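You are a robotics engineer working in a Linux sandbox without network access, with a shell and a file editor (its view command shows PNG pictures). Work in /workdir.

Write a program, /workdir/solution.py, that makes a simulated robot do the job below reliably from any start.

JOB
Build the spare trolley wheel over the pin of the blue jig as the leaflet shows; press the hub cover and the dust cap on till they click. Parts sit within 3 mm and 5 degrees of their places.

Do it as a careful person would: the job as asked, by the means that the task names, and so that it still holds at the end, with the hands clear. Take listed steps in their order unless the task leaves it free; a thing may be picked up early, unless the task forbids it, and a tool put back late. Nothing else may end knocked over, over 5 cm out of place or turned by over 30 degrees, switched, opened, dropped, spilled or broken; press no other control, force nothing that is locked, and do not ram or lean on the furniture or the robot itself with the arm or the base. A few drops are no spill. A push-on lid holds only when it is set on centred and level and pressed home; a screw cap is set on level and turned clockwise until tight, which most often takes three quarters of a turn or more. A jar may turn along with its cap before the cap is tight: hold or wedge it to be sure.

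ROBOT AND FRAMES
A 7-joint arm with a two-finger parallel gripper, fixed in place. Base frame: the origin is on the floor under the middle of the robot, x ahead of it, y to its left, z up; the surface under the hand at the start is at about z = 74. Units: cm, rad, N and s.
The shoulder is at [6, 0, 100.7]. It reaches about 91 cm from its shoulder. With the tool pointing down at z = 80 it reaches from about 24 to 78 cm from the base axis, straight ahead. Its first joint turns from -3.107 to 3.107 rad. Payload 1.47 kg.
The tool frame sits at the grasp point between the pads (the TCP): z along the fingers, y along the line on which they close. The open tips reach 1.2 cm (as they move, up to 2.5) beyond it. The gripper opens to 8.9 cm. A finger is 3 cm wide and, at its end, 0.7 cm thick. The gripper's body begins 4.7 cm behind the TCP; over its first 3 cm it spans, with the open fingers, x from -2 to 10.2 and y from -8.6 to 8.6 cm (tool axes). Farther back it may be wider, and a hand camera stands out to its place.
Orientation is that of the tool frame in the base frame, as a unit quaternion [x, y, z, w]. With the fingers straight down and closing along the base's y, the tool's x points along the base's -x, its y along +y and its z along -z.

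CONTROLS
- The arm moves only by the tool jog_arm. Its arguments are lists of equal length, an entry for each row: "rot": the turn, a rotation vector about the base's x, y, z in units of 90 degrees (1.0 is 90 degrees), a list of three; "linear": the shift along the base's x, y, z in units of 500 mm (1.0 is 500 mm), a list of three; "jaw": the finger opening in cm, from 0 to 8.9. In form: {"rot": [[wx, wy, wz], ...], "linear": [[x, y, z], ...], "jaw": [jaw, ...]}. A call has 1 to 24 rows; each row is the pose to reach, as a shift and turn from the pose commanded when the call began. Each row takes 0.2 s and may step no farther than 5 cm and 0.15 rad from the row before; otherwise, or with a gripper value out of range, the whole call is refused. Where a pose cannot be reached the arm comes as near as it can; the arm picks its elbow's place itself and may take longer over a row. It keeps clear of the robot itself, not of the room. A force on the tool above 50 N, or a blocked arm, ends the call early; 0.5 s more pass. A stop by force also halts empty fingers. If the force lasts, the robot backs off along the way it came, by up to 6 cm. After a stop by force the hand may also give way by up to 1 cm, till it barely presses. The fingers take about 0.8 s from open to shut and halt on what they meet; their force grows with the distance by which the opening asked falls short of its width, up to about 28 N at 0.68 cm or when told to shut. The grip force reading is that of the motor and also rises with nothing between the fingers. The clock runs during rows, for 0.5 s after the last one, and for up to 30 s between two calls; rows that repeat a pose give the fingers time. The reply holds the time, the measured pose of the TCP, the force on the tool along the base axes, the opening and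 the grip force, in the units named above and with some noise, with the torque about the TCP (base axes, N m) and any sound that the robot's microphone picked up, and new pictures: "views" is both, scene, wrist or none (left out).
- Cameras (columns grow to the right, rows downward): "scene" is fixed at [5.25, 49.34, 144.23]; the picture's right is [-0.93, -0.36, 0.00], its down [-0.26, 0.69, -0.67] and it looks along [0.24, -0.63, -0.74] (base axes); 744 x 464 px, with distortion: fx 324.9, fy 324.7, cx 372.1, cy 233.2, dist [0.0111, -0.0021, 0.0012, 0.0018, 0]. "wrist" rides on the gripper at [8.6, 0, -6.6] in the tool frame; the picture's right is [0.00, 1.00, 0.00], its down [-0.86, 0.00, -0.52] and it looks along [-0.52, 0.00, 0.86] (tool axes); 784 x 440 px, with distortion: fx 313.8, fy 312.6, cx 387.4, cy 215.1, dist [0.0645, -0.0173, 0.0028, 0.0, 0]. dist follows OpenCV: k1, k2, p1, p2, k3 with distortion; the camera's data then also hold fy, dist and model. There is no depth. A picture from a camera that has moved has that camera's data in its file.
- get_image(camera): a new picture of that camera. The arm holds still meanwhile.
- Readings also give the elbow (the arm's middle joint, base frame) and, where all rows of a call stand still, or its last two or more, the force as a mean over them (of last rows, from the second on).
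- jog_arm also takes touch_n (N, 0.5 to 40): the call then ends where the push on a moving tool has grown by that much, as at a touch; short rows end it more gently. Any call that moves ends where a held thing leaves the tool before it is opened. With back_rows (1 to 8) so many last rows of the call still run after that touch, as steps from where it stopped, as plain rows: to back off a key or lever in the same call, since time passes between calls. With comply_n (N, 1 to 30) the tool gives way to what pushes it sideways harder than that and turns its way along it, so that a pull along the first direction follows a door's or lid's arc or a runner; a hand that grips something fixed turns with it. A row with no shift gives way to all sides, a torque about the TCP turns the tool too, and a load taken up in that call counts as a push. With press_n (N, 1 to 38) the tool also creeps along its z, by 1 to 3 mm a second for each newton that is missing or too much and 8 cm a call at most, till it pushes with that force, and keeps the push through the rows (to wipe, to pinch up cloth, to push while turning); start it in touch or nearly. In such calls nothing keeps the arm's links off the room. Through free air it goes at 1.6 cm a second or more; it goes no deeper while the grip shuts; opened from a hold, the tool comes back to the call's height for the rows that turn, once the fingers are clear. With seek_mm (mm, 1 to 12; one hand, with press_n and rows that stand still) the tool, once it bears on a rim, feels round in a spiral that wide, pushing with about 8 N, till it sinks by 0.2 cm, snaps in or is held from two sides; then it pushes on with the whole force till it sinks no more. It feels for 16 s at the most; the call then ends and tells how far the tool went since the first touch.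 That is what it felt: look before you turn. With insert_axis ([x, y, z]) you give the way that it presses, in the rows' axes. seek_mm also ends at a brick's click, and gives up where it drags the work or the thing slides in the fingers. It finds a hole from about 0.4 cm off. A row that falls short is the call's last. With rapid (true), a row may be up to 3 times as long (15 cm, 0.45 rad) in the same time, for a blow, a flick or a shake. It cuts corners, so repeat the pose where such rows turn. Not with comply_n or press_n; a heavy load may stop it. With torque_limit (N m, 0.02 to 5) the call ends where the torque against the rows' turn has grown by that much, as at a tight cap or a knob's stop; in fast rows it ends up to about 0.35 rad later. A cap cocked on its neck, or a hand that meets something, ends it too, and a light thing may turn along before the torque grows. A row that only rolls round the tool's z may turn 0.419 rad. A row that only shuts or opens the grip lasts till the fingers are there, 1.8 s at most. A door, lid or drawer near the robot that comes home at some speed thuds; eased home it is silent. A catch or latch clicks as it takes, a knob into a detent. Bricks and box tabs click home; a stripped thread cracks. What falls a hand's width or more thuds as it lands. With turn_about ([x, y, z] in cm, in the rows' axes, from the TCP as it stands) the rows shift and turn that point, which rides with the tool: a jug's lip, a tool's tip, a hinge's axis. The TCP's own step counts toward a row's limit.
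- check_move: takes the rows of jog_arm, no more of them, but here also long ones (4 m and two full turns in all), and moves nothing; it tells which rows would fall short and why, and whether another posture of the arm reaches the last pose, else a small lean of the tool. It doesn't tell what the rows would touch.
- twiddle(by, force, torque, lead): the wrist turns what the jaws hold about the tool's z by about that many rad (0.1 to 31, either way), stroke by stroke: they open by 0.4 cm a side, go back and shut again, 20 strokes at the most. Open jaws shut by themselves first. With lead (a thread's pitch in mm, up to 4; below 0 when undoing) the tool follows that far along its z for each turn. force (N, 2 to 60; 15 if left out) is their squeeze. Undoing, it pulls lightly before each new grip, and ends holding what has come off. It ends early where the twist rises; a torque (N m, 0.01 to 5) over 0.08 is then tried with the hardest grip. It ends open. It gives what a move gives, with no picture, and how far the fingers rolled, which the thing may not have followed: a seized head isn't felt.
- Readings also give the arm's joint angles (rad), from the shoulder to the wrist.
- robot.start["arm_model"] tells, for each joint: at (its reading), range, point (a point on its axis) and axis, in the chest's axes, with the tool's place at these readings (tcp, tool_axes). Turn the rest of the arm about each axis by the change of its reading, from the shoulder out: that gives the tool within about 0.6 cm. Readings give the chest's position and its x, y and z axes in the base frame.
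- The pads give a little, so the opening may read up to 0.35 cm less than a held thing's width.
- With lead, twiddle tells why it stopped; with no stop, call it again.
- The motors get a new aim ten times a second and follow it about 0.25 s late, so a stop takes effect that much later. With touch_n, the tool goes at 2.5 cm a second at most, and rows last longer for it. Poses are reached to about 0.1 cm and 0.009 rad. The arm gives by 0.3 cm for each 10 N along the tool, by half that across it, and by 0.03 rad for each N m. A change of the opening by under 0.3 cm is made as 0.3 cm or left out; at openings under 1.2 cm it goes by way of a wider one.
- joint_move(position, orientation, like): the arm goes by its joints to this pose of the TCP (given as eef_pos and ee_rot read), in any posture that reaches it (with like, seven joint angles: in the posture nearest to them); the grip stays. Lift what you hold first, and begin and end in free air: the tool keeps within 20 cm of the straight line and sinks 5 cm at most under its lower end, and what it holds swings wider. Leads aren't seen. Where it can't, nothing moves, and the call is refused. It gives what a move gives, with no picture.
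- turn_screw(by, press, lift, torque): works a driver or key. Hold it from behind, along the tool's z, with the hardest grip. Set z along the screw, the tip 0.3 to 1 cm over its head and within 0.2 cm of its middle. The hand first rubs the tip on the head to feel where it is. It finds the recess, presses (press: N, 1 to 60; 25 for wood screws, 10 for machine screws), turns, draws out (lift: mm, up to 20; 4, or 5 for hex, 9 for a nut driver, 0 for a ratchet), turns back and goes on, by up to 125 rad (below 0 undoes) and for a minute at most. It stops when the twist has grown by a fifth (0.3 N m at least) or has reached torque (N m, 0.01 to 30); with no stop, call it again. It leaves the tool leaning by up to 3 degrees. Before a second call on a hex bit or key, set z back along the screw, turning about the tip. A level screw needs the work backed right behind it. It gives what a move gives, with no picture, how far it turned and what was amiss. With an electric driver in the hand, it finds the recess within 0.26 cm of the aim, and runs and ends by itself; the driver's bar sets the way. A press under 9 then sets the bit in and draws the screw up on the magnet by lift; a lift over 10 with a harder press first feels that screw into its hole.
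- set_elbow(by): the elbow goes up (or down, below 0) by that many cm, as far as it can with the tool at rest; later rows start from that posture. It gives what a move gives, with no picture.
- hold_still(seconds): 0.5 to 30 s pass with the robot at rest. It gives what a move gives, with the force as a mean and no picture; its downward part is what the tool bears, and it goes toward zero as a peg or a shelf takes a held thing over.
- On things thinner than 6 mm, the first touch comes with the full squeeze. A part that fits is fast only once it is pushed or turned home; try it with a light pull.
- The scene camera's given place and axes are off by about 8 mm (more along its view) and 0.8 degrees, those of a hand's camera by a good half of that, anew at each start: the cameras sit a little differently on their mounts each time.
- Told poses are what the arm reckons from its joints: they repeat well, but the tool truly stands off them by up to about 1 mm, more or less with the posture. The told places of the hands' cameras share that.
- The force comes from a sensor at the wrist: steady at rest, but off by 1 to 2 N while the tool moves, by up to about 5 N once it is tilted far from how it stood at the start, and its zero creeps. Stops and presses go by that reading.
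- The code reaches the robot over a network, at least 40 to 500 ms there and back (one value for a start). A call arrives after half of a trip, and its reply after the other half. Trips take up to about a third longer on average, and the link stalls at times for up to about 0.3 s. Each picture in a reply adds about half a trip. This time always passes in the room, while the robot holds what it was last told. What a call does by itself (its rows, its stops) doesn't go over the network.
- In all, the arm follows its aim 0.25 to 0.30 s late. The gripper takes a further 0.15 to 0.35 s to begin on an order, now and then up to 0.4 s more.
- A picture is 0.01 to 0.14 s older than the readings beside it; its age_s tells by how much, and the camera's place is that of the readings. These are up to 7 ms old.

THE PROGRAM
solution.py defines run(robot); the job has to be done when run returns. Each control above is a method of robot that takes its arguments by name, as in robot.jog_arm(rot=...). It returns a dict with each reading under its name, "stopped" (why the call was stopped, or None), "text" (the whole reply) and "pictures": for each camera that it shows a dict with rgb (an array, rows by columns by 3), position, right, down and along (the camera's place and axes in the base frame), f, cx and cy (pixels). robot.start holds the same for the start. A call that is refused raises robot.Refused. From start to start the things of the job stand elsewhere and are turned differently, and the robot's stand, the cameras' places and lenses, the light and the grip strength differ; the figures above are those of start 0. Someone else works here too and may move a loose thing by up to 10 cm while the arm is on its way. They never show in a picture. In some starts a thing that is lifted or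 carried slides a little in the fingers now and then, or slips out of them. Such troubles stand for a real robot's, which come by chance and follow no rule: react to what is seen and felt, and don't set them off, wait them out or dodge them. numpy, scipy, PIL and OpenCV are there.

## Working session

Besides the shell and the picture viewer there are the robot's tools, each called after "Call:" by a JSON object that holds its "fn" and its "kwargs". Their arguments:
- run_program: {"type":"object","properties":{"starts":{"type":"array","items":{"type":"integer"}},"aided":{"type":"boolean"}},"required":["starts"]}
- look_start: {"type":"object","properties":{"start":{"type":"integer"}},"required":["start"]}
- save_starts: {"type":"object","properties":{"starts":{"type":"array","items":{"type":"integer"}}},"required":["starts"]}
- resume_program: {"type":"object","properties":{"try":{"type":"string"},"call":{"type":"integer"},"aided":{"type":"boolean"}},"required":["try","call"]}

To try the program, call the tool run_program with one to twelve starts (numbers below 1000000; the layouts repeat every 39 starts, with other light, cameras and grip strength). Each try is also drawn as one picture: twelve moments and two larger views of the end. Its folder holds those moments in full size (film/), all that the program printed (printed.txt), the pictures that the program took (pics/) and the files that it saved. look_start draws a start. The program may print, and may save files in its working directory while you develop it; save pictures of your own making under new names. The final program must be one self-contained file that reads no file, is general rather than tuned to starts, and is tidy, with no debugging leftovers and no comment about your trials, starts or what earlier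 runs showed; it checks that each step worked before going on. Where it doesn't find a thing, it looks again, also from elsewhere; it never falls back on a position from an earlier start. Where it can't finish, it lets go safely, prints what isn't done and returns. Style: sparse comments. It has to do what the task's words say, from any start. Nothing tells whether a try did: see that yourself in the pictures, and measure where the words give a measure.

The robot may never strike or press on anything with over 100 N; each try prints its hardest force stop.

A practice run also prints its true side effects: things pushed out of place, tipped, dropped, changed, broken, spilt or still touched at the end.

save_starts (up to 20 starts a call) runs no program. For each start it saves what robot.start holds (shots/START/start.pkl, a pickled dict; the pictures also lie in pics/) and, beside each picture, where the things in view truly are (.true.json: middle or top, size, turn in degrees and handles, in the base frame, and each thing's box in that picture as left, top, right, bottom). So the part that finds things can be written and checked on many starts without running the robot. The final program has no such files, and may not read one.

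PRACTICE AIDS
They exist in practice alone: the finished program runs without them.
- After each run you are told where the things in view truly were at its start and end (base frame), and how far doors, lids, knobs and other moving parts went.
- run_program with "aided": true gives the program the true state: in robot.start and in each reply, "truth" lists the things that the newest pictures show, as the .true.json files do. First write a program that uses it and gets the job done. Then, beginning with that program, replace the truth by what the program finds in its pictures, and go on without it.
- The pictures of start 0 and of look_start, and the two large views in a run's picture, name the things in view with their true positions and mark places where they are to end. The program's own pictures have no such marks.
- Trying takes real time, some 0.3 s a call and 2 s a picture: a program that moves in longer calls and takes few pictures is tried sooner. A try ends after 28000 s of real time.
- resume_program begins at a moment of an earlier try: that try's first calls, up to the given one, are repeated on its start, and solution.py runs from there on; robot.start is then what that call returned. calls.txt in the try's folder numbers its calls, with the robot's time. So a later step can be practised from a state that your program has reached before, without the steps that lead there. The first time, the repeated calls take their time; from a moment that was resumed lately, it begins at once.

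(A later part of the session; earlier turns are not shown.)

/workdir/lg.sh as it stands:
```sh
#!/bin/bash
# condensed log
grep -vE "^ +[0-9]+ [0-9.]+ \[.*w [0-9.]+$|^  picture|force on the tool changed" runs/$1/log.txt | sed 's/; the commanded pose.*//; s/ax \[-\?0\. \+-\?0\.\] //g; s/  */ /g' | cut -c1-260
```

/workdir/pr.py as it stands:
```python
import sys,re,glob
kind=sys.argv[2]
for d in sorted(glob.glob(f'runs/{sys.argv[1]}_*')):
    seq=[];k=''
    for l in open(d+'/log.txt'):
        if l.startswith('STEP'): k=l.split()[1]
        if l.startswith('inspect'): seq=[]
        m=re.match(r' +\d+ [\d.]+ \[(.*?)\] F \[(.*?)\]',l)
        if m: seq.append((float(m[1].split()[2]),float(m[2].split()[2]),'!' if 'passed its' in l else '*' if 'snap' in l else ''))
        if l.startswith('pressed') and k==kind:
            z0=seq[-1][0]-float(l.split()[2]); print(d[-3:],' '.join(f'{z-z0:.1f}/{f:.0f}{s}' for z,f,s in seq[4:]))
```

Call:
{"fn": "run_program", "kwargs": {"starts": [222,223,224,225,226,227,228,229,230,231,232,233]}}

```text
start 222: the program ran to its end; ended at 380 s after 269 calls; force stops 0; side effects: none; picture: runs/034_start222/film.png
truly, at the start (base frame, cm): axle sleeve middle [65.7, 10.4, 77.7], turned -56.0 degrees; ball bearing middle [58.1, 2.6, 74.5], turned -48.0 degrees; spacer tube middle [56.2, -6.3, 75.3], turned 21.0 degrees; hub dish middle [65.1, 26.9, 75.5], turned -51.0 degrees; wheel tyre middle [42.3, 29.3, 75.2], turned -164.0 degrees; ball bearing middle [70.2, 39.8, 74.5], turned -29.0 degrees; hub cover middle [44.5, 5.1, 75.3], turned 101.0 degrees; dust cap middle [70.1, -8.8, 74.6], turned 180.0 degrees; cable carton middle [44.5, -15.8, 74.8], turned -93.0 degrees; ink carton middle [31.0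, -15.6, 74.9], turned -86.0 degrees; peg block middle [65.7, 10.4, 75.3], turned -56.0 degrees; flat brown box left side middle [37.8, -23.8, 74.1], turned to 0.0 degrees (shut 90.0, open 0.0); flat brown box left back ear middle [47.0, -23.8, 74.1], turned to 0.0 degrees (shut 90.0, open 0.0); flat brown box left front ear middle [28.6, -23.8, 74.1], turned to -0.0 degrees (shut 90.0, open 0.0); flat brown box left lid wing middle [56.0, -24.9, 74.1], turned to 0.0 degrees (shut 90.0, open 0.0)
truly, at the end (base frame, cm): axle sleeve middle [55.5, 16.0, 77.7], turned -51.0 degrees; wheel tyre middle [55.6, 16.0, 77.1], turned 173.0 degrees; hub cover middle [55.6, 16.0, 78.5], turned 112.0 degrees; dust cap middle [55.6, 16.0, 79.6], turned -155.0 degrees; peg block middle [65.7, 10.4, 75.3], turned -56.0 degrees; wheel leaflet middle [85.7, 19.3, 87.3], turned -94.0 degrees; retaining ring middle [55.2, 48.0, 74.6], turned 90.0 degrees; thumb nut middle [62.2, 48.2, 74.8], turned 90.0 degrees; retaining ring middle [48.0, 48.3, 74.6], turned 90.0 degrees; cable carton middle [44.5, -15.8, 74.8], turned -93.0 degrees; thumb nut middle [69.0, 47.8, 74.8], turned 90.0 degrees
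truly, parts that move: flat brown box left side turns from 90 (shut) to 0 (open) degrees: 0 at the start, 0 to 0 on the way, 0 at the end; flat brown box left back ear turns from 90 (shut) to 0 (open) degrees: 0 at the start, 0 to 0 on the way, 0 at the end; flat brown box left front ear turns from 90 (shut) to 0 (open) degrees: -0 at the start, -0 to -0 on the way, -0 at the end; flat brown box left lid wing turns from 90 (shut) to 0 (open) degrees: 0 at the start, 0 to 0 on the way, 0 at the end; flat brown box lid turns from 90 (shut) to 0 (open) degrees: -0 at the start, -0 to -0 on the way, -0 at the end; flat brown box lid flap turns from 90 (shut) to 0 (open) degrees: 0 at the start, 0 to 0 on the way, 0 at the end; flat brown box back wall turns from 90 (shut) to 0 (open) degrees: -0 at the start, -0 to -0 on the way, -0 at the end
The wheel is built.

start 223: the program ran to its end; ended at 534 s after 288 calls; force stops 0; side effects: none; picture: runs/034_start223/film.png
truly, at the start (base frame, cm): axle sleeve middle [67.7, -12.6, 77.7], turned -67.0 degrees; ball bearing middle [63.2, 20.2, 74.5], turned 47.0 degrees; spacer tube middle [65.1, -5.6, 75.3], turned 35.0 degrees; hub dish middle [76.4, 9.1, 75.5], turned 180.0 degrees; wheel tyre middle [49.6, 16.4, 75.2], turned 151.0 degrees; ball bearing middle [74.0, -23.5, 74.5], turned -171.0 degrees; hub cover middle [55.5, -0.1, 75.3], turned 77.0 degrees; dust cap middle [77.0, -12.6, 74.6], turned 152.0 degrees; ink carton middle [41.0, -25.6, 74.9], turned -86.0 degrees; flat brown box left front ear middle [38.6, -33.8, 74.1], turned to -0.0 degrees (shut 90.0, open 0.0); flat brown box left side middle [47.8, -33.8, 74.1], turned to 0.0 degrees (shut 90.0, open 0.0); flat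 brown box wall top middle [35.8, -46.0, 74.1], turned to -0.0 degrees (shut 90.0, open 0.0); flat brown box inner wall middle [33.0, -46.0, 74.1], turned to -0.0 degrees (shut 90.0, open 0.0); flat brown box front wall middle [38.7, -46.0, 74.1], turned to -0.0 degrees (shut 90.0, open 0.0); cable carton middle [54.5, -25.8, 74.8], turned -93.0 degrees; flat brown box middle [47.8, -46.0, 74.1], turned -90.0 degrees
truly, at the end (base frame, cm): axle sleeve middle [65.5, 6.0, 77.7], turned -38.0 degrees; wheel tyre middle [65.4, 6.0, 77.1], turned 136.0 degrees; ball bearing middle [65.4, 6.0, 79.4], turned -113.0 degrees; hub cover middle [65.4, 6.0, 78.5], turned 85.0 degrees; dust cap middle [65.4, 6.0, 79.6], turned 168.0 degrees; peg block middle [67.7, -12.6, 75.3], turned -67.0 degrees; wheel leaflet middle [96.4, 6.0, 87.3], turned -90.0 degrees; retaining ring middle [65.2, 38.0, 74.6], turned 90.0 degrees; thumb nut middle [72.2, 38.2, 74.8], turned 90.0 degrees; retaining ring middle [58.0, 38.3, 74.6], turned 90.0 degrees; cable carton middle [54.5, -25.8, 74.8], turned -93.0 degrees
truly, parts that move: flat brown box left front ear turns from 90 (shut) to 0 (open) degrees: -0 at the start, -0 to -0 on the way, -0 at the end; flat brown box left side turns from 90 (shut) to 0 (open) degrees: 0 at the start, 0 to 0 on the way, 0 at the end; flat brown box wall top turns from 90 (shut) to 0 (open) degrees: -0 at the start, -0 to -0 on the way, -0 at the end; flat brown box inner wall turns from 90 (shut) to 0 (open) degrees: -0 at the start, -0 to -0 on the way, -0 at the end; flat brown box front wall turns from 90 (shut) to 0 (open) degrees: -0 at the start, -0 to -0 on the way, -0 at the end; flat brown box left back ear turns from 90 (shut) to 0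 (open) degrees: 0 at the start, 0 to 0 on the way, 0 at the end; flat brown box left lid wing turns from 90 (shut) to 0 (open) degrees: 0 at the start, 0 to 0 on the way, 0 at the end; flat brown box lid turns from 90 (shut) to 0 (open) degrees: -0 at the start, -0 to -0 on the way, -0 at the end
The wheel is built.

start 224: the program ran to its end; ended at 516 s after 345 calls; force stops 0; side effects: none; picture: runs/034_start224/film.png
truly, at the start (base frame, cm): axle sleeve middle [63.0, 10.3, 77.7], turned -76.0 degrees; ball bearing middle [42.0, 26.6, 74.5], turned -2.0 degrees; spacer tube middle [61.2, 4.5, 75.3], turned -118.0 degrees; hub dish middle [63.5, 28.7, 75.5], turned -99.0 degrees; wheel tyre middle [52.8, 44.0, 75.2], turned -106.0 degrees; ball bearing middle [49.0, 28.5, 74.5], turned -87.0 degrees; hub cover middle [42.6, 11.6, 75.3], turned 8.0 degrees; dust cap middle [57.6, -2.0, 74.6], turned -114.0 degrees; cable carton middle [44.5, -5.8, 74.8], turned -93.0 degrees; ink carton middle [31.0, -5.6, 74.9], turned -86.0 degrees; flat brown box left side middle [37.8, -13.8, 74.1], turned to 0.0 degrees (shut 90.0, open 0.0); flat brown box left back ear middle [47.0, -13.8, 74.1], turned to 0.0 degrees (shut 90.0, open 0.0); flat brown box left front ear middle [28.6, -13.8, 74.1], turned to -0.0 degrees (shut 90.0, open 0.0); flat brown box left lid wing middle [56.0, -14.9, 74.1], turned to 0.0 degrees (shut 90.0, open 0.0); peg block middle [63.0, 10.3, 75.3], turned -76.0 degrees; flat brown box middle [37.8, -26.0, 74.1], turned -90.0 degrees
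truly, at the end (base frame, cm): axle sleeve middle [55.5, 26.0, 77.7], turned -53.0 degrees; wheel tyre middle [55.5, 25.9, 77.1], turned -122.0 degrees; ball bearing middle [55.5, 26.0, 79.3], turned -43.0 degrees; hub cover middle [55.4, 25.9, 78.5], turned 18.0 degrees; dust cap middle [55.4, 25.9, 79.6], turned -85.0 degrees; peg block middle [63.0, 10.3, 75.3], turned -76.0 degrees; wheel leaflet middle [85.8, 31.5, 87.3], turned -92.0 degrees; retaining ring middle [55.2, 58.0, 74.6], turned 90.0 degrees; thumb nut middle [62.2, 58.2, 74.8], turned 90.0 degrees; retaining ring middle [48.0, 58.3, 74.6], turned 90.0 degrees; cable carton middle [44.5, -5.8, 74.8], turned -93.0 degrees; thumb nut middle [69.0, 57.8, 74.8], turned 90.0 degrees
truly, parts that move: flat brown box left side turns from 90 (shut) to 0 (open) degrees: 0 at the start, 0 to 0 on the way, 0 at the end; flat brown box left back ear turns from 90 (shut) to 0 (open) degrees: 0 at the start, 0 to 0 on the way, 0 at the end; flat brown box left front ear turns from 90 (shut) to 0 (open) degrees: -0 at the start, -0 to -0 on the way, -0 at the end; flat brown box left lid wing turns from 90 (shut) to 0 (open) degrees: 0 at the start, 0 to 0 on the way, 0 at the end; flat brown box lid flap turns from 90 (shut) to 0 (open) degrees: 0 at the start, 0 to 0 on the way, 0 at the end; flat brown box lid turns from 90 (shut) to 0 (open) degrees: -0 at the start, -0 to -0 on the way, -0 at the end; flat brown box back wall turns from 90 (shut) to 0 (open) degrees: -0 at the start, -0 to -0 on the way, -0 at the end
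The wheel is built.

start 225: the program ran to its end; ended at 349 s after 240 calls; force stops 0; side effects: none; picture: runs/034_start225/film.png
truly, at the start (base frame, cm): axle sleeve middle [75.9, 2.1, 77.7], turned -91.0 degrees; ball bearing middle [66.8, 21.4, 74.5], turned -3.0 degrees; spacer tube middle [76.0, 20.6, 75.3], turned -5.0 degrees; hub dish middle [74.6, 31.9, 75.5], turned -94.0 degrees; wheel tyre middle [52.8, 24.4, 75.2], turned -17.0 degrees; ball bearing middle [67.7, 1.3, 74.5], turned -72.0 degrees; hub cover middle [51.9, 0.2, 75.3], turned -24.0 degrees; dust cap middle [63.5, -13.9, 74.6], turned 65.0 degrees
truly, at the end (base frame, cm): axle sleeve middle [60.5, 11.0, 77.7], turned -84.0 degrees; wheel tyre middle [60.4, 11.0, 77.1], turned -33.0 degrees; hub cover middle [60.4, 11.0, 78.5], turned -13.0 degrees; dust cap middle [60.4, 11.0, 79.6], turned 90.0 degrees; peg block middle [75.9, 2.1, 75.3], turned -91.0 degrees; wheel leaflet middle [91.7, 9.5, 87.3], turned -91.0 degrees; retaining ring middle [60.2, 43.0, 74.6], turned 90.0 degrees; thumb nut middle [67.2, 43.2, 74.8], turned 90.0 degrees; retaining ring middle [53.0, 43.3, 74.6], turned 90.0 degrees; cable carton middle [49.5, -20.8, 74.8], turned -93.0 degrees; thumb nut middle [74.0, 42.8, 74.8], turned 90.0 degrees
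truly, parts that move: flat brown box left back ear turns from 90 (shut) to 0 (open) degrees: 0 at the start, 0 to 0 on the way, 0 at the end; flat brown box left lid wing turns from 90 (shut) to 0 (open) degrees: 0 at the start, 0 to 0 on the way, 0 at the end; flat brown box left side turns from 90 (shut) to 0 (open) degrees: 0 at the start, 0 to 0 on the way, 0 at the end; flat brown box lid turns from 90 (shut) to 0 (open) degrees: -0 at the start, -0 to -0 on the way, -0 at the end; flat brown box back wall turns from 90 (shut) to 0 (open) degrees: -0 at the start, -0 to -0 on the way, -0 at the end; flat brown box lid flap turns from 90 (shut) to 0 (open) degrees: 0 at the start, 0 to 0 on the way, 0 at the end; flat brown box left front ear turns from 90 (shut) to 0 (open) degrees: -0 at the start, -0 to -0 on the way, -0 at the end
The wheel is built.

start 226: the program ran to its end; ended at 452 s after 304 calls; force stops 0; side effects: none; picture: runs/034_start226/film.png
truly, at the start (base frame, cm): axle sleeve middle [66.3, -6.9, 77.7], turned -117.0 degrees; ball bearing middle [67.6, 7.8, 74.5], turned 165.0 degrees; spacer tube middle [51.6, 11.4, 75.3], turned 142.0 degrees; hub dish middle [67.4, 21.6, 75.5], turned -109.0 degrees; wheel tyre middle [52.5, 23.5, 75.2], turned -90.0 degrees; ball bearing middle [37.7, 6.6, 74.5], turned -171.0 degrees; hub cover middle [47.1, -7.3, 75.3], turned -80.0 degrees; dust cap middle [47.3, 5.0, 74.6], turned 169.0 degrees; cable carton middle [44.5, -25.8, 74.8], turned -93.0 degrees; ink carton middle [31.0, -25.6, 74.9], turned -86.0 degrees
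truly, at the end (base frame, cm): axle sleeve middle [55.5, 6.0, 77.8], turned -81.0 degrees; wheel tyre middle [55.4, 6.1, 77.1], turned -111.0 degrees; hub cover middle [55.4, 6.1, 78.5], turned -67.0 degrees; dust cap middle [55.4, 6.1, 79.6], turned -161.0 degrees; peg block middle [66.3, -6.8, 75.3], turned -117.0 degrees; wheel leaflet middle [86.7, 11.5, 87.3], turned -91.0 degrees; retaining ring middle [55.2, 38.0, 74.6], turned 90.0 degrees; thumb nut middle [62.2, 38.2, 74.8], turned 90.0 degrees; retaining ring middle [48.0, 38.3, 74.6], turned 90.0 degrees; cable carton middle [44.5, -25.8, 74.8], turned -93.0 degrees; thumb nut middle [69.0, 37.8, 74.8], turned 90.0 degrees
truly, parts that move: flat brown box left back ear turns from 90 (shut) to 0 (open) degrees: 0 at the start, 0 to 0 on the way, 0 at the end; flat brown box left lid wing turns from 90 (shut) to 0 (open) degrees: 0 at the start, 0 to 0 on the way, 0 at the end; flat brown box left side turns from 90 (shut) to 0 (open) degrees: 0 at the start, 0 to 0 on the way, 0 at the end; flat brown box left front ear turns from 90 (shut) to 0 (open) degrees: -0 at the start, -0 to -0 on the way, -0 at the end; flat brown box lid flap turns from 90 (shut) to 0 (open) degrees: 0 at the start, 0 to 0 on the way, 0 at the end; flat brown box back wall turns from 90 (shut) to 0 (open) degrees: -0 at the start, -0 to -0 on the way, -0 at the end
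The wheel is built.

start 227: the program ran to its end; ended at 616 s after 308 calls; force stops 0; side effects: none; picture: runs/034_start227/film.png
truly, at the start (base frame, cm): axle sleeve middle [70.2, 8.0, 77.7], turned -66.0 degrees; ball bearing middle [69.1, -3.0, 74.5], turned -63.0 degrees; spacer tube middle [58.0, -11.7, 75.3], turned -174.0 degrees; hub dish middle [65.7, 24.7, 75.5], turned 146.0 degrees; wheel tyre middle [49.1, 37.2, 75.2], turned 12.0 degrees; ball bearing middle [50.9, -2.8, 74.5], turned -161.0 degrees; hub cover middle [39.0, 12.7, 75.3], turned -92.0 degrees; dust cap middle [62.2, 10.0, 74.6], turned 166.0 degrees; retaining ring middle [48.0, 53.3, 74.6], turned 90.0 degrees
truly, at the end (base frame, cm): axle sleeve middle [55.5, 21.0, 77.8], turned -43.0 degrees; wheel tyre middle [55.5, 21.0, 77.1], turned -5.0 degrees; hub cover middle [55.5, 21.0, 78.5], turned -90.0 degrees; dust cap middle [55.5, 21.0, 79.6], turned -170.0 degrees; peg block middle [70.2, 8.0, 75.3], turned -66.0 degrees; wheel leaflet middle [86.8, 17.7, 87.3], turned -89.0 degrees; retaining ring middle [55.2, 53.0, 74.6], turned 90.0 degrees; thumb nut middle [62.2, 53.2, 74.8], turned 90.0 degrees; retaining ring middle [48.0, 53.3, 74.6], turned 90.0 degrees; cable carton middle [44.5, -10.8, 74.8], turned -93.0 degrees; thumb nut middle [69.0, 52.8, 74.8], turned 90.0 degrees
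truly, parts that move: flat brown box left back ear turns from 90 (shut) to 0 (open) degrees: 0 at the start, 0 to 0 on the way, 0 at the end; flat brown box left lid wing turns from 90 (shut) to 0 (open) degrees: 0 at the start, 0 to 0 on the way, 0 at the end; flat brown box left side turns from 90 (shut) to 0 (open) degrees: 0 at the start, 0 to 0 on the way, 0 at the end; flat brown box left front ear turns from 90 (shut) to 0 (open) degrees: -0 at the start, -0 to -0 on the way, -0 at the end; flat brown box lid flap turns from 90 (shut) to 0 (open) degrees: 0 at the start, 0 to 0 on the way, 0 at the end; flat brown box lid turns from 90 (shut) to 0 (open) degrees: -0 at the start, -0 to -0 on the way, -0 at the end; flat brown box back wall turns from 90 (shut) to 0 (open) degrees: -0 at the start, -0 to -0 on the way, -0 at the end; flat brown box front wall turns from 90 (shut) to 0 (open) degrees: -0 at the start, -0 to -0 on the way, -0 at the end
The wheel is built.

start 228: the program ran to its end; ended at 496 s after 262 calls; force stops 0; side effects: none; picture: runs/034_start228/film.png
truly, at the start (base frame, cm): axle sleeve middle [70.1, 6.6, 77.7], turned -121.0 degrees; ball bearing middle [53.5, 9.2, 74.5], turned -141.0 degrees; spacer tube middle [59.5, 6.5, 75.3], turned 7.0 degrees; hub dish middle [70.6, 23.2, 75.5], turned -6.0 degrees; wheel tyre middle [43.7, 27.6, 75.2], turned -103.0 degrees; ball bearing middle [45.1, 10.9, 74.5], turned -147.0 degrees; hub cover middle [43.4, -3.3, 75.3], turned 30.0 degrees; dust cap middle [63.6, -1.8, 74.6], turned 113.0 degrees; ink carton middle [36.0, -15.6, 74.9], turned -86.0 degrees; flat brown box left front ear middle [33.6, -23.8, 74.1], turned to -0.0 degrees (shut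 90.0, open 0.0); cable carton middle [49.5, -15.8, 74.8], turned -93.0 degrees; flat brown box left side middle [42.8, -23.8, 74.1], turned to 0.0 degrees (shut 90.0, open 0.0); flat brown box left back ear middle [52.0, -23.8, 74.1], turned to 0.0 degrees (shut 90.0, open 0.0); flat brown box front wall middle [33.7, -36.0, 74.1], turned to -0.0 degrees (shut 90.0, open 0.0); flat brown box middle [42.8, -36.0, 74.1], turned -90.0 degrees; flat brown box wall top middle [30.8, -36.0, 74.1], turned to -0.0 degrees (shut 90.0, open 0.0)
truly, at the end (base frame, cm): axle sleeve middle [60.5, 16.0, 77.7], turned -102.0 degrees; wheel tyre middle [60.4, 16.0, 77.1], turned -123.0 degrees; hub cover middle [60.4, 15.9, 78.5], turned 52.0 degrees; dust cap middle [60.4, 15.9, 79.6], turned 131.0 degrees; peg block middle [70.1, 6.6, 75.3], turned -121.0 degrees; wheel leaflet middle [90.0, 16.8, 87.3], turned -91.0 degrees; retaining ring middle [60.2, 48.0, 74.6], turned 90.0 degrees; retaining ring middle [53.0, 48.3, 74.6], turned 90.0 degrees; cable carton middle [49.5, -15.8, 74.8], turned -93.0 degrees
truly, parts that move: flat brown box left front ear turns from 90 (shut) to 0 (open) degrees: -0 at the start, -0 to -0 on the way, -0 at the end; flat brown box left side turns from 90 (shut) to 0 (open) degrees: 0 at the start, 0 to 0 on the way, 0 at the end; flat brown box left back ear turns from 90 (shut) to 0 (open) degrees: 0 at the start, 0 to 0 on the way, 0 at the end; flat brown box front wall turns from 90 (shut) to 0 (open) degrees: -0 at the start, -0 to -0 on the way, -0 at the end; flat brown box wall top turns from 90 (shut) to 0 (open) degrees: -0 at the start, -0 to -0 on the way, -0 at the end; flat brown box left lid wing turns from 90 (shut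) to 0 (open) degrees: 0 at the start, 0 to 0 on the way, 0 at the end; flat brown box lid flap turns from 90 (shut) to 0 (open) degrees: 0 at the start, 0 to 0 on the way, 0 at the end; flat brown box lid turns from 90 (shut) to 0 (open) degrees: -0 at the start, -0 to -0 on the way, -0 at the end
The wheel is built.

start 229: the program ran to its end; ended at 731 s after 384 calls; force stops 0; side effects: none; picture: runs/034_start229/film.png
truly, at the start (base frame, cm): axle sleeve middle [73.5, -2.3, 77.7], turned -87.0 degrees; ball bearing middle [66.7, 20.9, 74.5], turned -52.0 degrees; spacer tube middle [77.4, 17.8, 75.3], turned 21.0 degrees; hub dish middle [71.1, 36.5, 75.5], turned -99.0 degrees; wheel tyre middle [48.2, 30.3, 75.2], turned 74.0 degrees; ball bearing middle [67.4, 13.6, 74.5], turned -95.0 degrees; hub cover middle [46.2, 11.2, 75.3], turned 128.0 degrees; dust cap middle [59.7, 0.7, 74.6], turned 117.0 degrees; flat brown box left side middle [42.8, -23.8, 74.1], turned to 0.0 degrees (shut 90.0, open 0.0); ink carton middle [36.0, -15.6, 74.9], turned -86.0 degrees; flat brown box left front ear middle [33.6, -23.8, 74.1], turned to -0.0 degrees (shut 90.0, open 0.0); cable carton middle [49.5, -15.8, 74.8], turned -93.0 degrees; flat brown box left back ear middle [52.0, -23.9, 74.1], turned to 0.0 degrees (shut 90.0, open 0.0); flat brown box middle [42.8, -36.0, 74.1], turned -90.0 degrees; flat brown box front wall middle [33.7, -36.0, 74.1], turned to -0.0 degrees (shut 90.0, open 0.0); flat brown box wall top middle [30.8, -36.0, 74.1], turned to -0.0 degrees (shut 90.0, open 0.0)
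truly, at the end (base frame, cm): axle sleeve middle [60.5, 16.0, 77.7], turned -87.0 degrees; wheel tyre middle [60.5, 16.0, 77.1], turned 50.0 degrees; hub cover middle [60.6, 16.0, 78.5], turned 137.0 degrees; dust cap middle [60.6, 16.0, 79.6], turned 139.0 degrees; peg block middle [73.5, -2.3, 75.3], turned -87.0 degrees; wheel leaflet middle [91.1, 17.2, 87.3], turned -92.0 degrees; retaining ring middle [60.2, 48.0, 74.6], turned 90.0 degrees; thumb nut middle [67.2, 48.2, 74.8], turned 90.0 degrees; retaining ring middle [53.0, 48.3, 74.6], turned 90.0 degrees; cable carton middle [49.5, -15.8, 74.8], turned -93.0 degrees; thumb nut middle [74.0, 47.8, 74.8], turned 90.0 degrees
truly, parts that move: flat brown box left side turns from 90 (shut) to 0 (open) degrees: 0 at the start, 0 to 0 on the way, 0 at the end; flat brown box left front ear turns from 90 (shut) to 0 (open) degrees: -0 at the start, -0 to -0 on the way, -0 at the end; flat brown box left back ear turns from 90 (shut) to 0 (open) degrees: 0 at the start, 0 to 0 on the way, 0 at the end; flat brown box front wall turns from 90 (shut) to 0 (open) degrees: -0 at the start, -0 to -0 on the way, -0 at the end; flat brown box wall top turns from 90 (shut) to 0 (open) degrees: -0 at the start, -0 to -0 on the way, -0 at the end; flat brown box left lid wing turns from 90 (shut) to 0 (open) degrees: 0 at the start, 0 to 0 on the way, 0 at the end; flat brown box lid flap turns from 90 (shut) to 0 (open) degrees: 0 at the start, 0 to 0 on the way, 0 at the end; flat brown box lid turns from 90 (shut) to 0 (open) degrees: -0 at the start, -0 to -0 on the way, -0 at the end
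The wheel is built.

start 230: the program ran to its end; ended at 539 s after 337 calls; force stops 0; side effects: none; picture: runs/034_start230/film.png
truly, at the start (base frame, cm): axle sleeve middle [64.7, -0.6, 77.7], turned -92.0 degrees; ball bearing middle [69.8, 17.9, 74.5], turned 123.0 degrees; spacer tube middle [67.6, 8.7, 75.3], turned -75.0 degrees; hub dish middle [39.8, 38.9, 75.5], turned -176.0 degrees; wheel tyre middle [41.0, 19.0, 75.2], turned -53.0 degrees; ball bearing middle [73.7, -9.4, 74.5], turned -163.0 degrees; hub cover middle [47.8, -1.6, 75.3], turned 99.0 degrees; dust cap middle [53.8, -14.3, 74.6], turned -90.0 degrees; retaining ring middle [48.0, 48.3, 74.6], turned 90.0 degrees
truly, at the end (base frame, cm): axle sleeve middle [55.5, 16.0, 77.7], turned -56.0 degrees; wheel tyre middle [55.4, 16.0, 77.1], turned -64.0 degrees; hub cover middle [55.4, 15.9, 78.5], turned 118.0 degrees; dust cap middle [55.4, 15.9, 79.6], turned -55.0 degrees; peg block middle [64.7, -0.6, 75.3], turned -92.0 degrees; wheel leaflet middle [85.2, 15.3, 87.3], turned -89.0 degrees; retaining ring middle [55.2, 48.0, 74.6], turned 90.0 degrees; retaining ring middle [48.0, 48.3, 74.6], turned 90.0 degrees; cable carton middle [44.5, -15.8, 74.8], turned -93.0 degrees
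truly, parts that move: flat brown box left back ear turns from 90 (shut) to 0 (open) degrees: 0 at the start, 0 to 0 on the way, 0 at the end; flat brown box left lid wing turns from 90 (shut) to 0 (open) degrees: 0 at the start, 0 to 0 on the way, 0 at the end; flat brown box left side turns from 90 (shut) to 0 (open) degrees: 0 at the start, 0 to 0 on the way, 0 at the end; flat brown box left front ear turns from 90 (shut) to 0 (open) degrees: -0 at the start, -0 to -0 on the way, -0 at the end; flat brown box lid flap turns from 90 (shut) to 0 (open) degrees: 0 at the start, 0 to 0 on the way, 0 at the end; flat brown box lid turns from 90 (shut) to 0 (open) degrees: -0 at the start, -0 to -0 on the way, -0 at the end; flat brown box back wall turns from 90 (shut) to 0 (open) degrees: -0 at the start, -0 to -0 on the way, -0 at the end
The wheel is built.

start 231: the program ran to its end; ended at 504 s after 295 calls; force stops 0; side effects: none; picture: runs/034_start231/film.png
truly, at the start (base frame, cm): axle sleeve middle [71.4, 11.1, 77.7], turned -61.0 degrees; ball bearing middle [59.3, 12.5, 74.5], turned -91.0 degrees; spacer tube middle [40.1, 18.2, 75.3], turned 150.0 degrees; hub dish middle [67.0, 42.1, 75.5], turned 98.0 degrees; wheel tyre middle [42.0, 33.8, 75.2], turned -36.0 degrees; ball bearing middle [59.1, 4.1, 74.5], turned 110.0 degrees; hub cover middle [48.1, 5.4, 75.3], turned 54.0 degrees; dust cap middle [64.2, 24.2, 74.6], turned -62.0 degrees; cable carton middle [44.5, -10.8, 74.8], turned -93.0 degrees; flat brown box left back ear middle [47.0, -18.8, 74.1], turned to 0.0 degrees (shut 90.0, open 0.0); flat brown box left lid wing middle [56.0, -19.9, 74.1], turned to 0.0 degrees (shut 90.0, open 0.0); flat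 brown box left side middle [37.8, -18.8, 74.1], turned to 0.0 degrees (shut 90.0, open 0.0); ink carton middle [31.0, -10.6, 74.9], turned -86.0 degrees; flat brown box left front ear middle [28.6, -18.8, 74.1], turned to -0.0 degrees (shut 90.0, open 0.0); flat brown box back wall middle [47.0, -31.0, 74.1], turned to -0.0 degrees (shut 90.0, open 0.0); flat brown box lid middle [55.7, -31.0, 74.1], turned to -0.0 degrees (shut 90.0, open 0.0)
truly, at the end (base frame, cm): axle sleeve middle [55.4, 21.0, 77.8], turned -50.0 degrees; wheel tyre middle [55.4, 21.1, 77.1], turned -56.0 degrees; hub cover middle [55.4, 21.0, 78.5], turned 70.0 degrees; dust cap middle [55.4, 21.0, 79.6], turned -68.0 degrees; peg block middle [71.4, 11.1, 75.3], turned -61.0 degrees; wheel leaflet middle [86.5, 16.4, 87.3], turned -89.0 degrees; retaining ring middle [55.2, 53.0, 74.6], turned 90.0 degrees; thumb nut middle [62.2, 53.2, 74.8], turned 90.0 degrees; retaining ring middle [48.0, 53.3, 74.6], turned 90.0 degrees; cable carton middle [44.5, -10.8, 74.8], turned -93.0 degrees; thumb nut middle [69.0, 52.8, 74.8], turned 90.0 degrees
truly, parts that move: flat brown box left back ear turns from 90 (shut) to 0 (open) degrees: 0 at the start, 0 to 0 on the way, 0 at the end; flat brown box left lid wing turns from 90 (shut) to 0 (open) degrees: 0 at the start, 0 to 0 on the way, 0 at the end; flat brown box left side turns from 90 (shut) to 0 (open) degrees: 0 at the start, 0 to 0 on the way, 0 at the end; flat brown box left front ear turns from 90 (shut) to 0 (open) degrees: -0 at the start, -0 to -0 on the way, -0 at the end; flat brown box back wall turns from 90 (shut) to 0 (open) degrees: -0 at the start, -0 to -0 on the way, -0 at the end; flat brown box lid turns from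 90 (shut) to 0 (open) degrees: -0 at the start, -0 to -0 on the way, -0 at the end; flat brown box lid flap turns from 90 (shut) to 0 (open) degrees: 0 at the start, 0 to 0 on the way, 0 at the end
The wheel is built.

start 232: the program ran to its end; ended at 385 s after 273 calls; force stops 0; side effects: none; picture: runs/034_start232/film.png
truly, at the start (base frame, cm): axle sleeve middle [56.5, 11.3, 77.7], turned -125.0 degrees; ball bearing middle [37.6, 26.4, 74.5], turned -173.0 degrees; spacer tube middle [63.5, 9.8, 75.3], turned -159.0 degrees; hub dish middle [63.0, 36.6, 75.5], turned -157.0 degrees; wheel tyre middle [38.9, 43.9, 75.2], turned -5.0 degrees; ball bearing middle [62.9, 23.4, 74.5], turned -61.0 degrees; hub cover middle [37.4, 14.2, 75.3], turned 152.0 degrees; dust cap middle [62.1, 3.0, 74.6], turned 167.0 degrees; cable carton middle [44.5, -5.8, 74.8], turned -93.0 degrees; ink carton middle [31.0, -5.6, 74.9], turned -86.0 degrees; flat brown box left side middle [37.8, -13.8, 74.1], turned to 0.0 degrees (shut 90.0, open 0.0); flat brown box left back ear middle [47.0, -13.8, 74.1], turned to 0.0 degrees (shut 90.0, open 0.0); flat brown box left front ear middle [28.6, -13.8, 74.1], turned to -0.0 degrees (shut 90.0, open 0.0); peg block middle [56.5, 11.3, 75.3], turned -125.0 degrees; flat brown box left lid wing middle [56.0, -14.9, 74.1], turned to 0.0 degrees (shut 90.0, open 0.0); flat brown box middle [37.8, -26.0, 74.1], turned -90.0 degrees
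truly, at the end (base frame, cm): axle sleeve middle [55.5, 26.0, 77.8], turned -73.0 degrees; ball bearing middle [55.4, 26.0, 79.3], turned -178.0 degrees; wheel tyre middle [55.4, 26.0, 77.1], turned -32.0 degrees; hub cover middle [55.4, 26.0, 78.5], turned 155.0 degrees; dust cap middle [55.4, 26.0, 79.6], turned -168.0 degrees; peg block middle [56.5, 11.3, 75.3], turned -125.0 degrees; wheel leaflet middle [85.8, 23.9, 87.3], turned -89.0 degrees; retaining ring middle [55.2, 58.0, 74.6], turned 90.0 degrees; thumb nut middle [62.2, 58.2, 74.8], turned 90.0 degrees; retaining ring middle [48.0, 58.3, 74.6], turned 90.0 degrees; cable carton middle [44.5, -5.8, 74.8], turned -93.0 degrees; thumb nut middle [69.0, 57.8, 74.8], turned 90.0 degrees
truly, parts that move: flat brown box left side turns from 90 (shut) to 0 (open) degrees: 0 at the start, 0 to 0 on the way, 0 at the end; flat brown box left back ear turns from 90 (shut) to 0 (open) degrees: 0 at the start, 0 to 0 on the way, 0 at the end; flat brown box left front ear turns from 90 (shut) to 0 (open) degrees: -0 at the start, -0 to -0 on the way, -0 at the end; flat brown box left lid wing turns from 90 (shut) to 0 (open) degrees: 0 at the start, 0 to 0 on the way, 0 at the end; flat brown box lid turns from 90 (shut) to 0 (open) degrees: -0 at the start, -0 to -0 on the way, -0 at the end; flat brown box lid flap turns from 90 (shut) to 0 (open) degrees: 0 at the start, 0 to 0 on the way, 0 at the end
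The wheel is built.

start 233: the program ran to its end; ended at 537 s after 293 calls; force stops 0; side effects: none; picture: runs/034_start233/film.png
truly, at the start (base frame, cm): axle sleeve middle [74.5, 17.1, 77.7], turned -125.0 degrees; ball bearing middle [65.2, 10.6, 74.5], turned 72.0 degrees; spacer tube middle [60.7, -0.8, 75.3], turned 146.0 degrees; hub dish middle [64.4, 33.8, 75.5], turned -11.0 degrees; wheel tyre middle [45.7, 40.4, 75.2], turned 14.0 degrees; ball bearing middle [67.6, -7.5, 74.5], turned -144.0 degrees; hub cover middle [50.3, 2.7, 75.3], turned 167.0 degrees; dust cap middle [52.6, 25.7, 74.6], turned 89.0 degrees
truly, at the end (base frame, cm): axle sleeve middle [60.5, 21.0, 77.7], turned -125.0 degrees; ball bearing middle [60.5, 21.0, 79.3], turned 125.0 degrees; wheel tyre middle [60.5, 20.9, 77.1], turned -9.0 degrees; hub cover middle [60.4, 20.9, 78.5], turned -174.0 degrees; dust cap middle [60.4, 20.9, 79.6], turned 133.0 degrees; peg block middle [74.5, 17.1, 75.3], turned -125.0 degrees; wheel leaflet middle [91.9, 23.1, 87.3], turned -89.0 degrees; retaining ring middle [60.2, 53.0, 74.6], turned 90.0 degrees; thumb nut middle [67.2, 53.2, 74.8], turned 90.0 degrees; retaining ring middle [53.0, 53.3, 74.6], turned 90.0 degrees; cable carton middle [49.5, -10.8, 74.8], turned -93.0 degrees; thumb nut middle [74.0, 52.8, 74.8], turned 90.0 degrees
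truly, parts that move: flat brown box left back ear turns from 90 (shut) to 0 (open) degrees: 0 at the start, 0 to 0 on the way, 0 at the end; flat brown box left lid wing turns from 90 (shut) to 0 (open) degrees: 0 at the start, 0 to 0 on the way, 0 at the end; flat brown box left side turns from 90 (shut) to 0 (open) degrees: 0 at the start, 0 to 0 on the way, 0 at the end; flat brown box lid flap turns from 90 (shut) to 0 (open) degrees: 0 at the start, 0 to 0 on the way, 0 at the end; flat brown box lid turns from 90 (shut) to 0 (open) degrees: -0 at the start, -0 to -0 on the way, -0 at the end; flat brown box back wall turns from 90 (shut) to 0 (open) degrees: -0 at the start, -0 to -0 on the way, -0 at the end; flat brown box left front ear turns from 90 (shut) to 0 (open) degrees: -0 at the start, -0 to -0 on the way, -0 at the end
The wheel is built.
```

```bash
cd /workdir && cp solution.py sol_v6.py && python ev2.py 034 | cut -c1-700; for d in runs/034_*; do echo -n "$d snaps: "; grep -c "heard.*snap" $d/log.txt; done; python pr.py 034 bearing | cut -c1-250 | head -40
```

```text
tart222 T380.1 slee:regrip@45 | slee:resight | slee:slid[0.1 0. 0.3] tip0 m0.67 | bear:turn 4.91@227 >> ok
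tart223 T534.2 bear:turn 4.85@63 | bear:turn 4.8@65 | bear:turn 4.84@67 | dish:room cover@127 | bear:turn 4.88@219 | bear:turn 4.86@221 | bear:turn 4.87@223 | bear:turn 4.86@225 | bear:turn 4.88@227 >> ok
tart224 T516.0 bear:turn 4.95@74 | bear:turn 4.96@76 | spac:room bearing@172 | spac:hover0.37 | bear:hover0.37 | bear:turn 4.9@294 | bear:turn 4.95@296 >> ok
tart225 T349.2 slee:hover0.36 | bear:turn 4.91@198 >> ok
tart226 T452.4 spac:room cap@110 | bear:turn 4.93@227 | bear:turn 4.87@229 | bear:turn 5.06@231 | bear:turn 4.85@233 | bear:turn 5.04@235 | bear:turn 4.96@237 >> ok
tart227 T616.3 bear:turn 4.88@64 | spac:hover0.16 | spac:try2 | spac:hover0.00 | spac:try4 | dish:SLIP [65.64 24.71 82.97]@155 | dish:try1 | bear:turn 4.88@259 | bear:turn 4.88@261 | bear:turn 4.86@263 | bear:turn 4.88@265 | bear:turn 4.87@267 >> ok
tart228 T495.8 bear:turn 4.9@63 | bear:turn 4.86@65 | bear:turn 4.92@67 | bear:turn 4.87@201 | bear:turn 4.88@203 >> ok
tart229 T730.4 slee:thud | slee:SLIP [62.78 10.88 83. ]@34 | slee:try1 | slee:slid[-0.4 0.3 0. ] tip0 m0.29 | slee:insp m0.18 | slee:insp m0.16 | slee:insp m0.11 | slee:insp m0.09 | slee:insp m0.14 | slee:try5 | slee:thud | slee:SLIP [56.53 15.96 90.71]@113 | slee:insp m0.13 | slee:try7 | bear:turn 4.93@174 | spac:room bearing@207 >> ok
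tart230 T538.5 bear:turn 4.88@82 | bear:turn 4.95@84 | bear:turn 4.91@86 | bear:turn 4.95@88 | bear:turn 4.97@90 | bear:turn 4.98@92 >> ok
tart231 T503.4 bear:turn 4.96@66 | dish:hover0.02 | dish:try1 | dish:room cap@141 | bear:turn 4.86@235 | bear:turn 4.85@237 >> ok
tart232 T384.9 bear:turn 4.91@234 >> ok
tart233 T537.0 bear:turn 4.97@66 | bear:turn 4.95@68 | dish:room cap@131 | bear:turn 4.99@226 | bear:turn 4.97@228 >> ok
runs/034_start222 snaps: 2
runs/034_start223 snaps: 2
runs/034_start224 snaps: 2
runs/034_start225 snaps: 2
runs/034_start226 snaps: 2
runs/034_start227 snaps: 2
runs/034_start228 snaps: 2
runs/034_start229 snaps: 2
runs/034_start230 snaps: 2
runs/034_start231 snaps: 2
runs/034_start232 snaps: 2
runs/034_start233 snaps: 2
223 4.4/5 4.4/7 4.3/7 4.3/10 4.3/11 4.2/13 4.1/13 4.1/16 4.1/19 4.0/18 3.7/19 3.7/21 3.7/25
224 4.6/5 4.6/8 4.5/11 4.5/13 4.5/17 4.5/20 4.5/20 4.3/21 4.1/23 4.1/23 3.9/22 3.7/23 3.6/23 3.4/22 3.3/22 3.1/22 3.0/22 2.9/22 2.7/23 2.6/22 2.4/22 2.2/22 2.1/23 1.9/23 1.8/23 1.7/22 1.6/22 1.4/23 1.3/23 1.2/22 1.0/23 0.9/22 0.8/23 0.6/23 0.5/23 0.4
224 3.7/6
226 5.1/3 4.8/3 4.8/7 4.8/7 4.2/1 4.1/7 4.1/11 4.1/13 4.1/15 4.0/19 4.0/18 3.9/20 3.8/21 3.8/22 3.7/24 3.7/23 3.7/26 3.7/30
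228 4.4/4 4.4/7 4.4/12 4.4/13 4.4/16 4.1/13 4.1/19 4.0/19 3.9/19 3.8/19 3.7/21 3.7/21 3.7/25
229 3.9/2 3.8/6 3.8/8 3.8/10 3.8/13 3.7/14 3.7/16 3.7/19
230 4.8/3 4.4/-0 4.4/4 4.3/6 4.2/7 4.2/9 4.2/10 4.1/13 4.0/13 3.8/12 3.6/12 3.4/13 3.2/13 3.0/13 2.8/12 2.5/13 2.4/12 2.2/12 2.0/13 1.8/13 1.6/13 1.4/13 1.2/12 0.9/12 0.8/12 0.5/13 0.4/12 0.2/13 0.0/14 0.0/16 0.0/20
230 4.5/5 4.4/6 4.4/10 4.4/11 4.4/12 4.3/15 4.3/16 4.3/20 4.3/21 4.3/22 4.3/27 4.2/26 4.0/26 3.9/27 3.7/25 3.7/29
231 4.4/5 4.4/8 4.2/8 4.2/10 4.2/11 4.1/14 4.0/14 4.0/13 3.8/14 3.7/15 3.7/16 3.7/20
233 4.1/5 4.1/7 4.0/10 4.0/12 4.0/15 4.0/18 4.0/21 4.0/22 3.9/24 3.9/26 3.8/27 3.7/28 3.7/29 3.7/30 3.7/33
```

View /workdir/runs/034_start229/film.png

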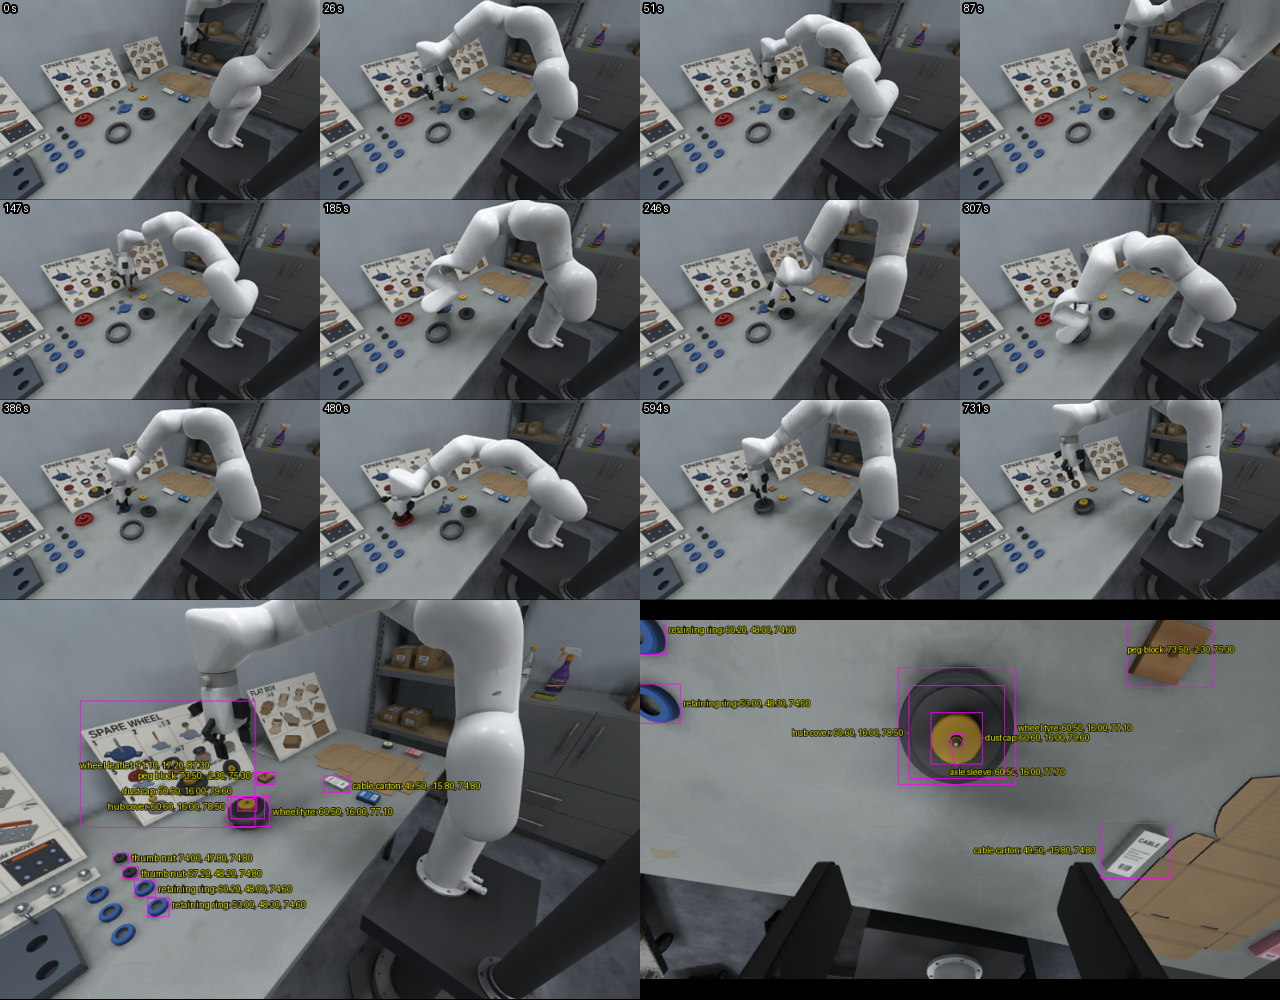

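```bash
cd /workdir && ./lg.sh 034_start229 | sed -n '/STEP sleeve 0/,/STEP bearing 0/p' | grep -v " Q \[" | cut -c1-190; echo ======; ./lg.sh 034_start227 | sed -n '/STEP spacer 0/,/STEP dish 0/p' | cut -c1-190; echo =====;  ./lg.sh 034_start222 | sed -n '/STEP sleeve 0/,/STEP bearing 0/p' | cut -c1-190
```

```text
STEP sleeve 0
close 0.39 sleeve [73.54 -2.34 75.19] m 0.53
hover sleeve [73.5 -2.37 75.17] m 0.62 lean 0.05 
 34 54.0 [62.64 10.86 88.15] F [ 0.3 0. -0.2] w 0.0 heard: thud stopped in row 6: the held thing left the tool
NOTE SLIP [62.78 10.88 83. ]
STEP sleeve 1
loose dish [71. 36.] 0.80; tyre [48. 30.] 0.79; cap [60. 1.] 0.76; bearing [67. 21.] 0.76; spacer [77. 18.] 0.76; bearing [67. 14.] 0.69; cover [47. 11.] 0.64; spacer [72. 53.] 0.28; spacer 
loose dish [71. 36.] 0.80; tyre [48. 30.] 0.79; cap [60. 1.] 0.76; bearing [67. 21.] 0.76; spacer [77. 18.] 0.76; bearing [67. 14.] 0.69; cover [47. 11.] 0.64; spacer [72. 53.] 0.28; spacer 
loose dish [71. 36.] 0.80; tyre [48. 30.] 0.79; cap [60. 1.] 0.76; bearing [67. 21.] 0.76; spacer [77. 18.] 0.76; bearing [67. 14.] 0.69; cover [47. 11.] 0.64; spacer [72. 53.] 0.28; spacer 
close 0.38 sleeve [66.71 5.83 74.6 ] ax [-41.1 39.9] m 0.51
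fallen sleeve [66.77 5.59 75.02] ax [-38.5 41.3] m 0.34 [65.06 7.42 74.59] 100 
hover sleeve [66.95 5.54 75.03] ax [-40. 39.7] m 0.43 lean -0.45 
sight sleeve [58.96 15.49 83.02] ax [-0.2 0.2] m 0.00 | sleeve [58.53 15.77 83.02] ax [-0.3 -0.2] m 0.29 [58.52 15.76 85.56] 
lowered to 2.11
worked to 2.06
inspect sleeve [60.48 15.94 79.8 ] ax [-0.1 0.4] m 0.18 level 4.6 
inspect sleeve [60.48 15.96 79.84] ax [ 0.1 -0. ] m 0.16 level 4.64 
inspect sleeve [60.39 15.89 75.4 ] ax [1.6 1.7] m 0.11 level 0.2 
inspect sleeve [60.36 16.1 75.3 ] ax [ 2.4 -2.2] m 0.09 level 0.1 
inspect sleeve [60.46 15.96 74.83] ax [0.3 0.7] m 0.14 level -0.37 
STEP sleeve 5
loose dish [71. 36.] 0.80; tyre [48. 30.] 0.79; cap [60. 1.] 0.76; bearing [67. 21.] 0.76; spacer [77. 18.] 0.76; bearing [67. 14.] 0.69; cover [47. 11.] 0.64; spacer [72. 53.] 0.28; spacer 
close 0.31 sleeve [53.13 14.22 74.59] ax [54. 19.1] m 0.72
fallen sleeve [53.21 14.29 74.48] ax [52. 16.6] m 0.54 [55.52 15.03 75.26] 72 
hover sleeve [53.22 14.24 74.47] ax [51.9 16.9] m 0.56 lean -0.45 
 113 260.3 [59.87 15.87 93.39] F [0.4 0.1 0.3] w 0.0 heard: thud stopped in row 23: the held thing left the tool
NOTE SLIP [56.53 15.96 90.71]
inspect sleeve [60.46 15.81 75.28] ax [0.5 2.5] m 0.13 level 0.08 
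STEP sleeve 7
close 0.42 sleeve [59.87 19.24 74.6 ] ax [29.9 48.9] m 0.38
fallen sleeve [60.23 19.19 75.94] ax [22.7 50.2] m 0.76 [61.24 21.41 75.23] 106 
hover sleeve [60.23 19.15 75.92] ax [22.6 50.2] m 0.41 lean -0.45 
sight sleeve [58.94 15.5 83.04] ax [-0.2 0.1] m 0.00 | sleeve [58.92 15.47 83.03] ax [-0.7 1. ] m 0.69 [58.89 15.52 85.57] 
lowered to 1.1
worked to 0.12
inspect sleeve [60.43 16.02 75.22] ax [ 0.5 -0.2] m 0.73 level 0.02 
STEP bearing 0
======
STEP spacer 0
close 0.24 spacer [69.35 60.43 74. ] m 0.22
loose cap [62. 10.] 0.85; tyre [49. 37.] 0.80; dish [66. 25.] 0.77; bearing [69. -3.] 0.70; cover [40. 13.] 0.63; bearing [62. 53.] 0.27; bearing [69. 53.] 0.22; spacer [67. 58.] 0.30; space
close 0.24 spacer [69.38 60.4 74. ] ax [ 0. -0.] m 0.23
close 0.21 spacer [ 42.01 -10.84 74. ] m 0.26
close 0.22 spacer [ 27.94 -11.62 74.9 ] ax [-4.4 57.1] m 0.56
fallen spacer [ 27.92 -10.97 74.92] ax [-8.6 56.6] m 0.62 [27.73 -9.71 74.84] 93 
hover spacer [ 28.36 -10.97 74.92] ax [-9.6 56.4] m 0.16 lean -0.45 
STEP spacer 2
loose cap [62. 10.] 0.85; tyre [49. 37.] 0.80; dish [66. 25.] 0.77; bearing [69. -3.] 0.70; cover [40. 13.] 0.63; bearing [62. 53.] 0.27; bearing [69. 53.] 0.22; spacer [ 58. -12.] 0.63; spa
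close 0.66 spacer [ 57.96 -11.69 74. ] m 0.75
hover spacer [ 58.11 -12.19 74. ] m 0.00 lean 0.00 
STEP spacer 4
loose cap [62. 10.] 0.85; tyre [49. 37.] 0.80; dish [66. 25.] 0.77; bearing [69. -3.] 0.70; cover [40. 13.] 0.63; bearing [62. 53.] 0.27; bearing [69. 53.] 0.22; spacer [ 66. -15.] 0.74; spa
close 0.6 spacer [ 66.43 -15.52 73.99] m 0.57
hover spacer [ 66.46 -15.5 73.99] m 0.41 lean 0.00 
sight spacer [53.63 20.22 82.94] ax [0.2 0. ] m 0.00 | spacer [53.55 20.18 82.91] ax [0.1 0.6] m 0.62 [53.56 20.19 84.19] 
lowered to 4.89
worked to 0.94
inspect spacer [55.45 21.01 76.16] ax [0.3 0.5] m 0.64 level 0.96 
loose dish [66. 25.] 0.77; spacer [67. 58.] 0.32; spacer [79. 36.] 0.21; cap [62. 10.] 0.90; tyre [49. 37.] 0.81; bearing [69. -3.] 0.65; cover [40. 13.] 0.61; bearing [70. 60.] 0.29; bearin
STEP dish 0
=====
STEP sleeve 0
close 0.43 sleeve [65.68 10.39 75.2 ] ax [ 0. -0.] m 0.80
hover sleeve [65.68 10.42 75.18] m 0.73 lean -0.00 
sight sleeve [53.93 15.57 83.01] ax [0.1 0.1] m 0.00 | sleeve [53.9 15.56 83.04] ax [0.5 0.3] m 0.62 [53.92 15.57 85.58] 
lowered to 0.02
inspect sleeve [55.5 16.05 74.77] ax [-0. 0.1] m 0.63 level -0.43 
NOTE regrip
hover sleeve [55.34 15.99 74.78] ax [-0. 0.1] m 0.64 lean 0.30 
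sight sleeve [53.97 15.5 82.97] ax [-0.1 0.2] m 0.00 | sleeve [54.07 15.51 83.29] ax [-0.4 0.3] m 0.67 [54.05 15.52 85.83] 
lowered to 3.17
worked to -0.11
inspect sleeve [55.48 16.06 74.84] ax [ 0.3 -0.3] m 0.72 level -0.36 
STEP bearing 0
```

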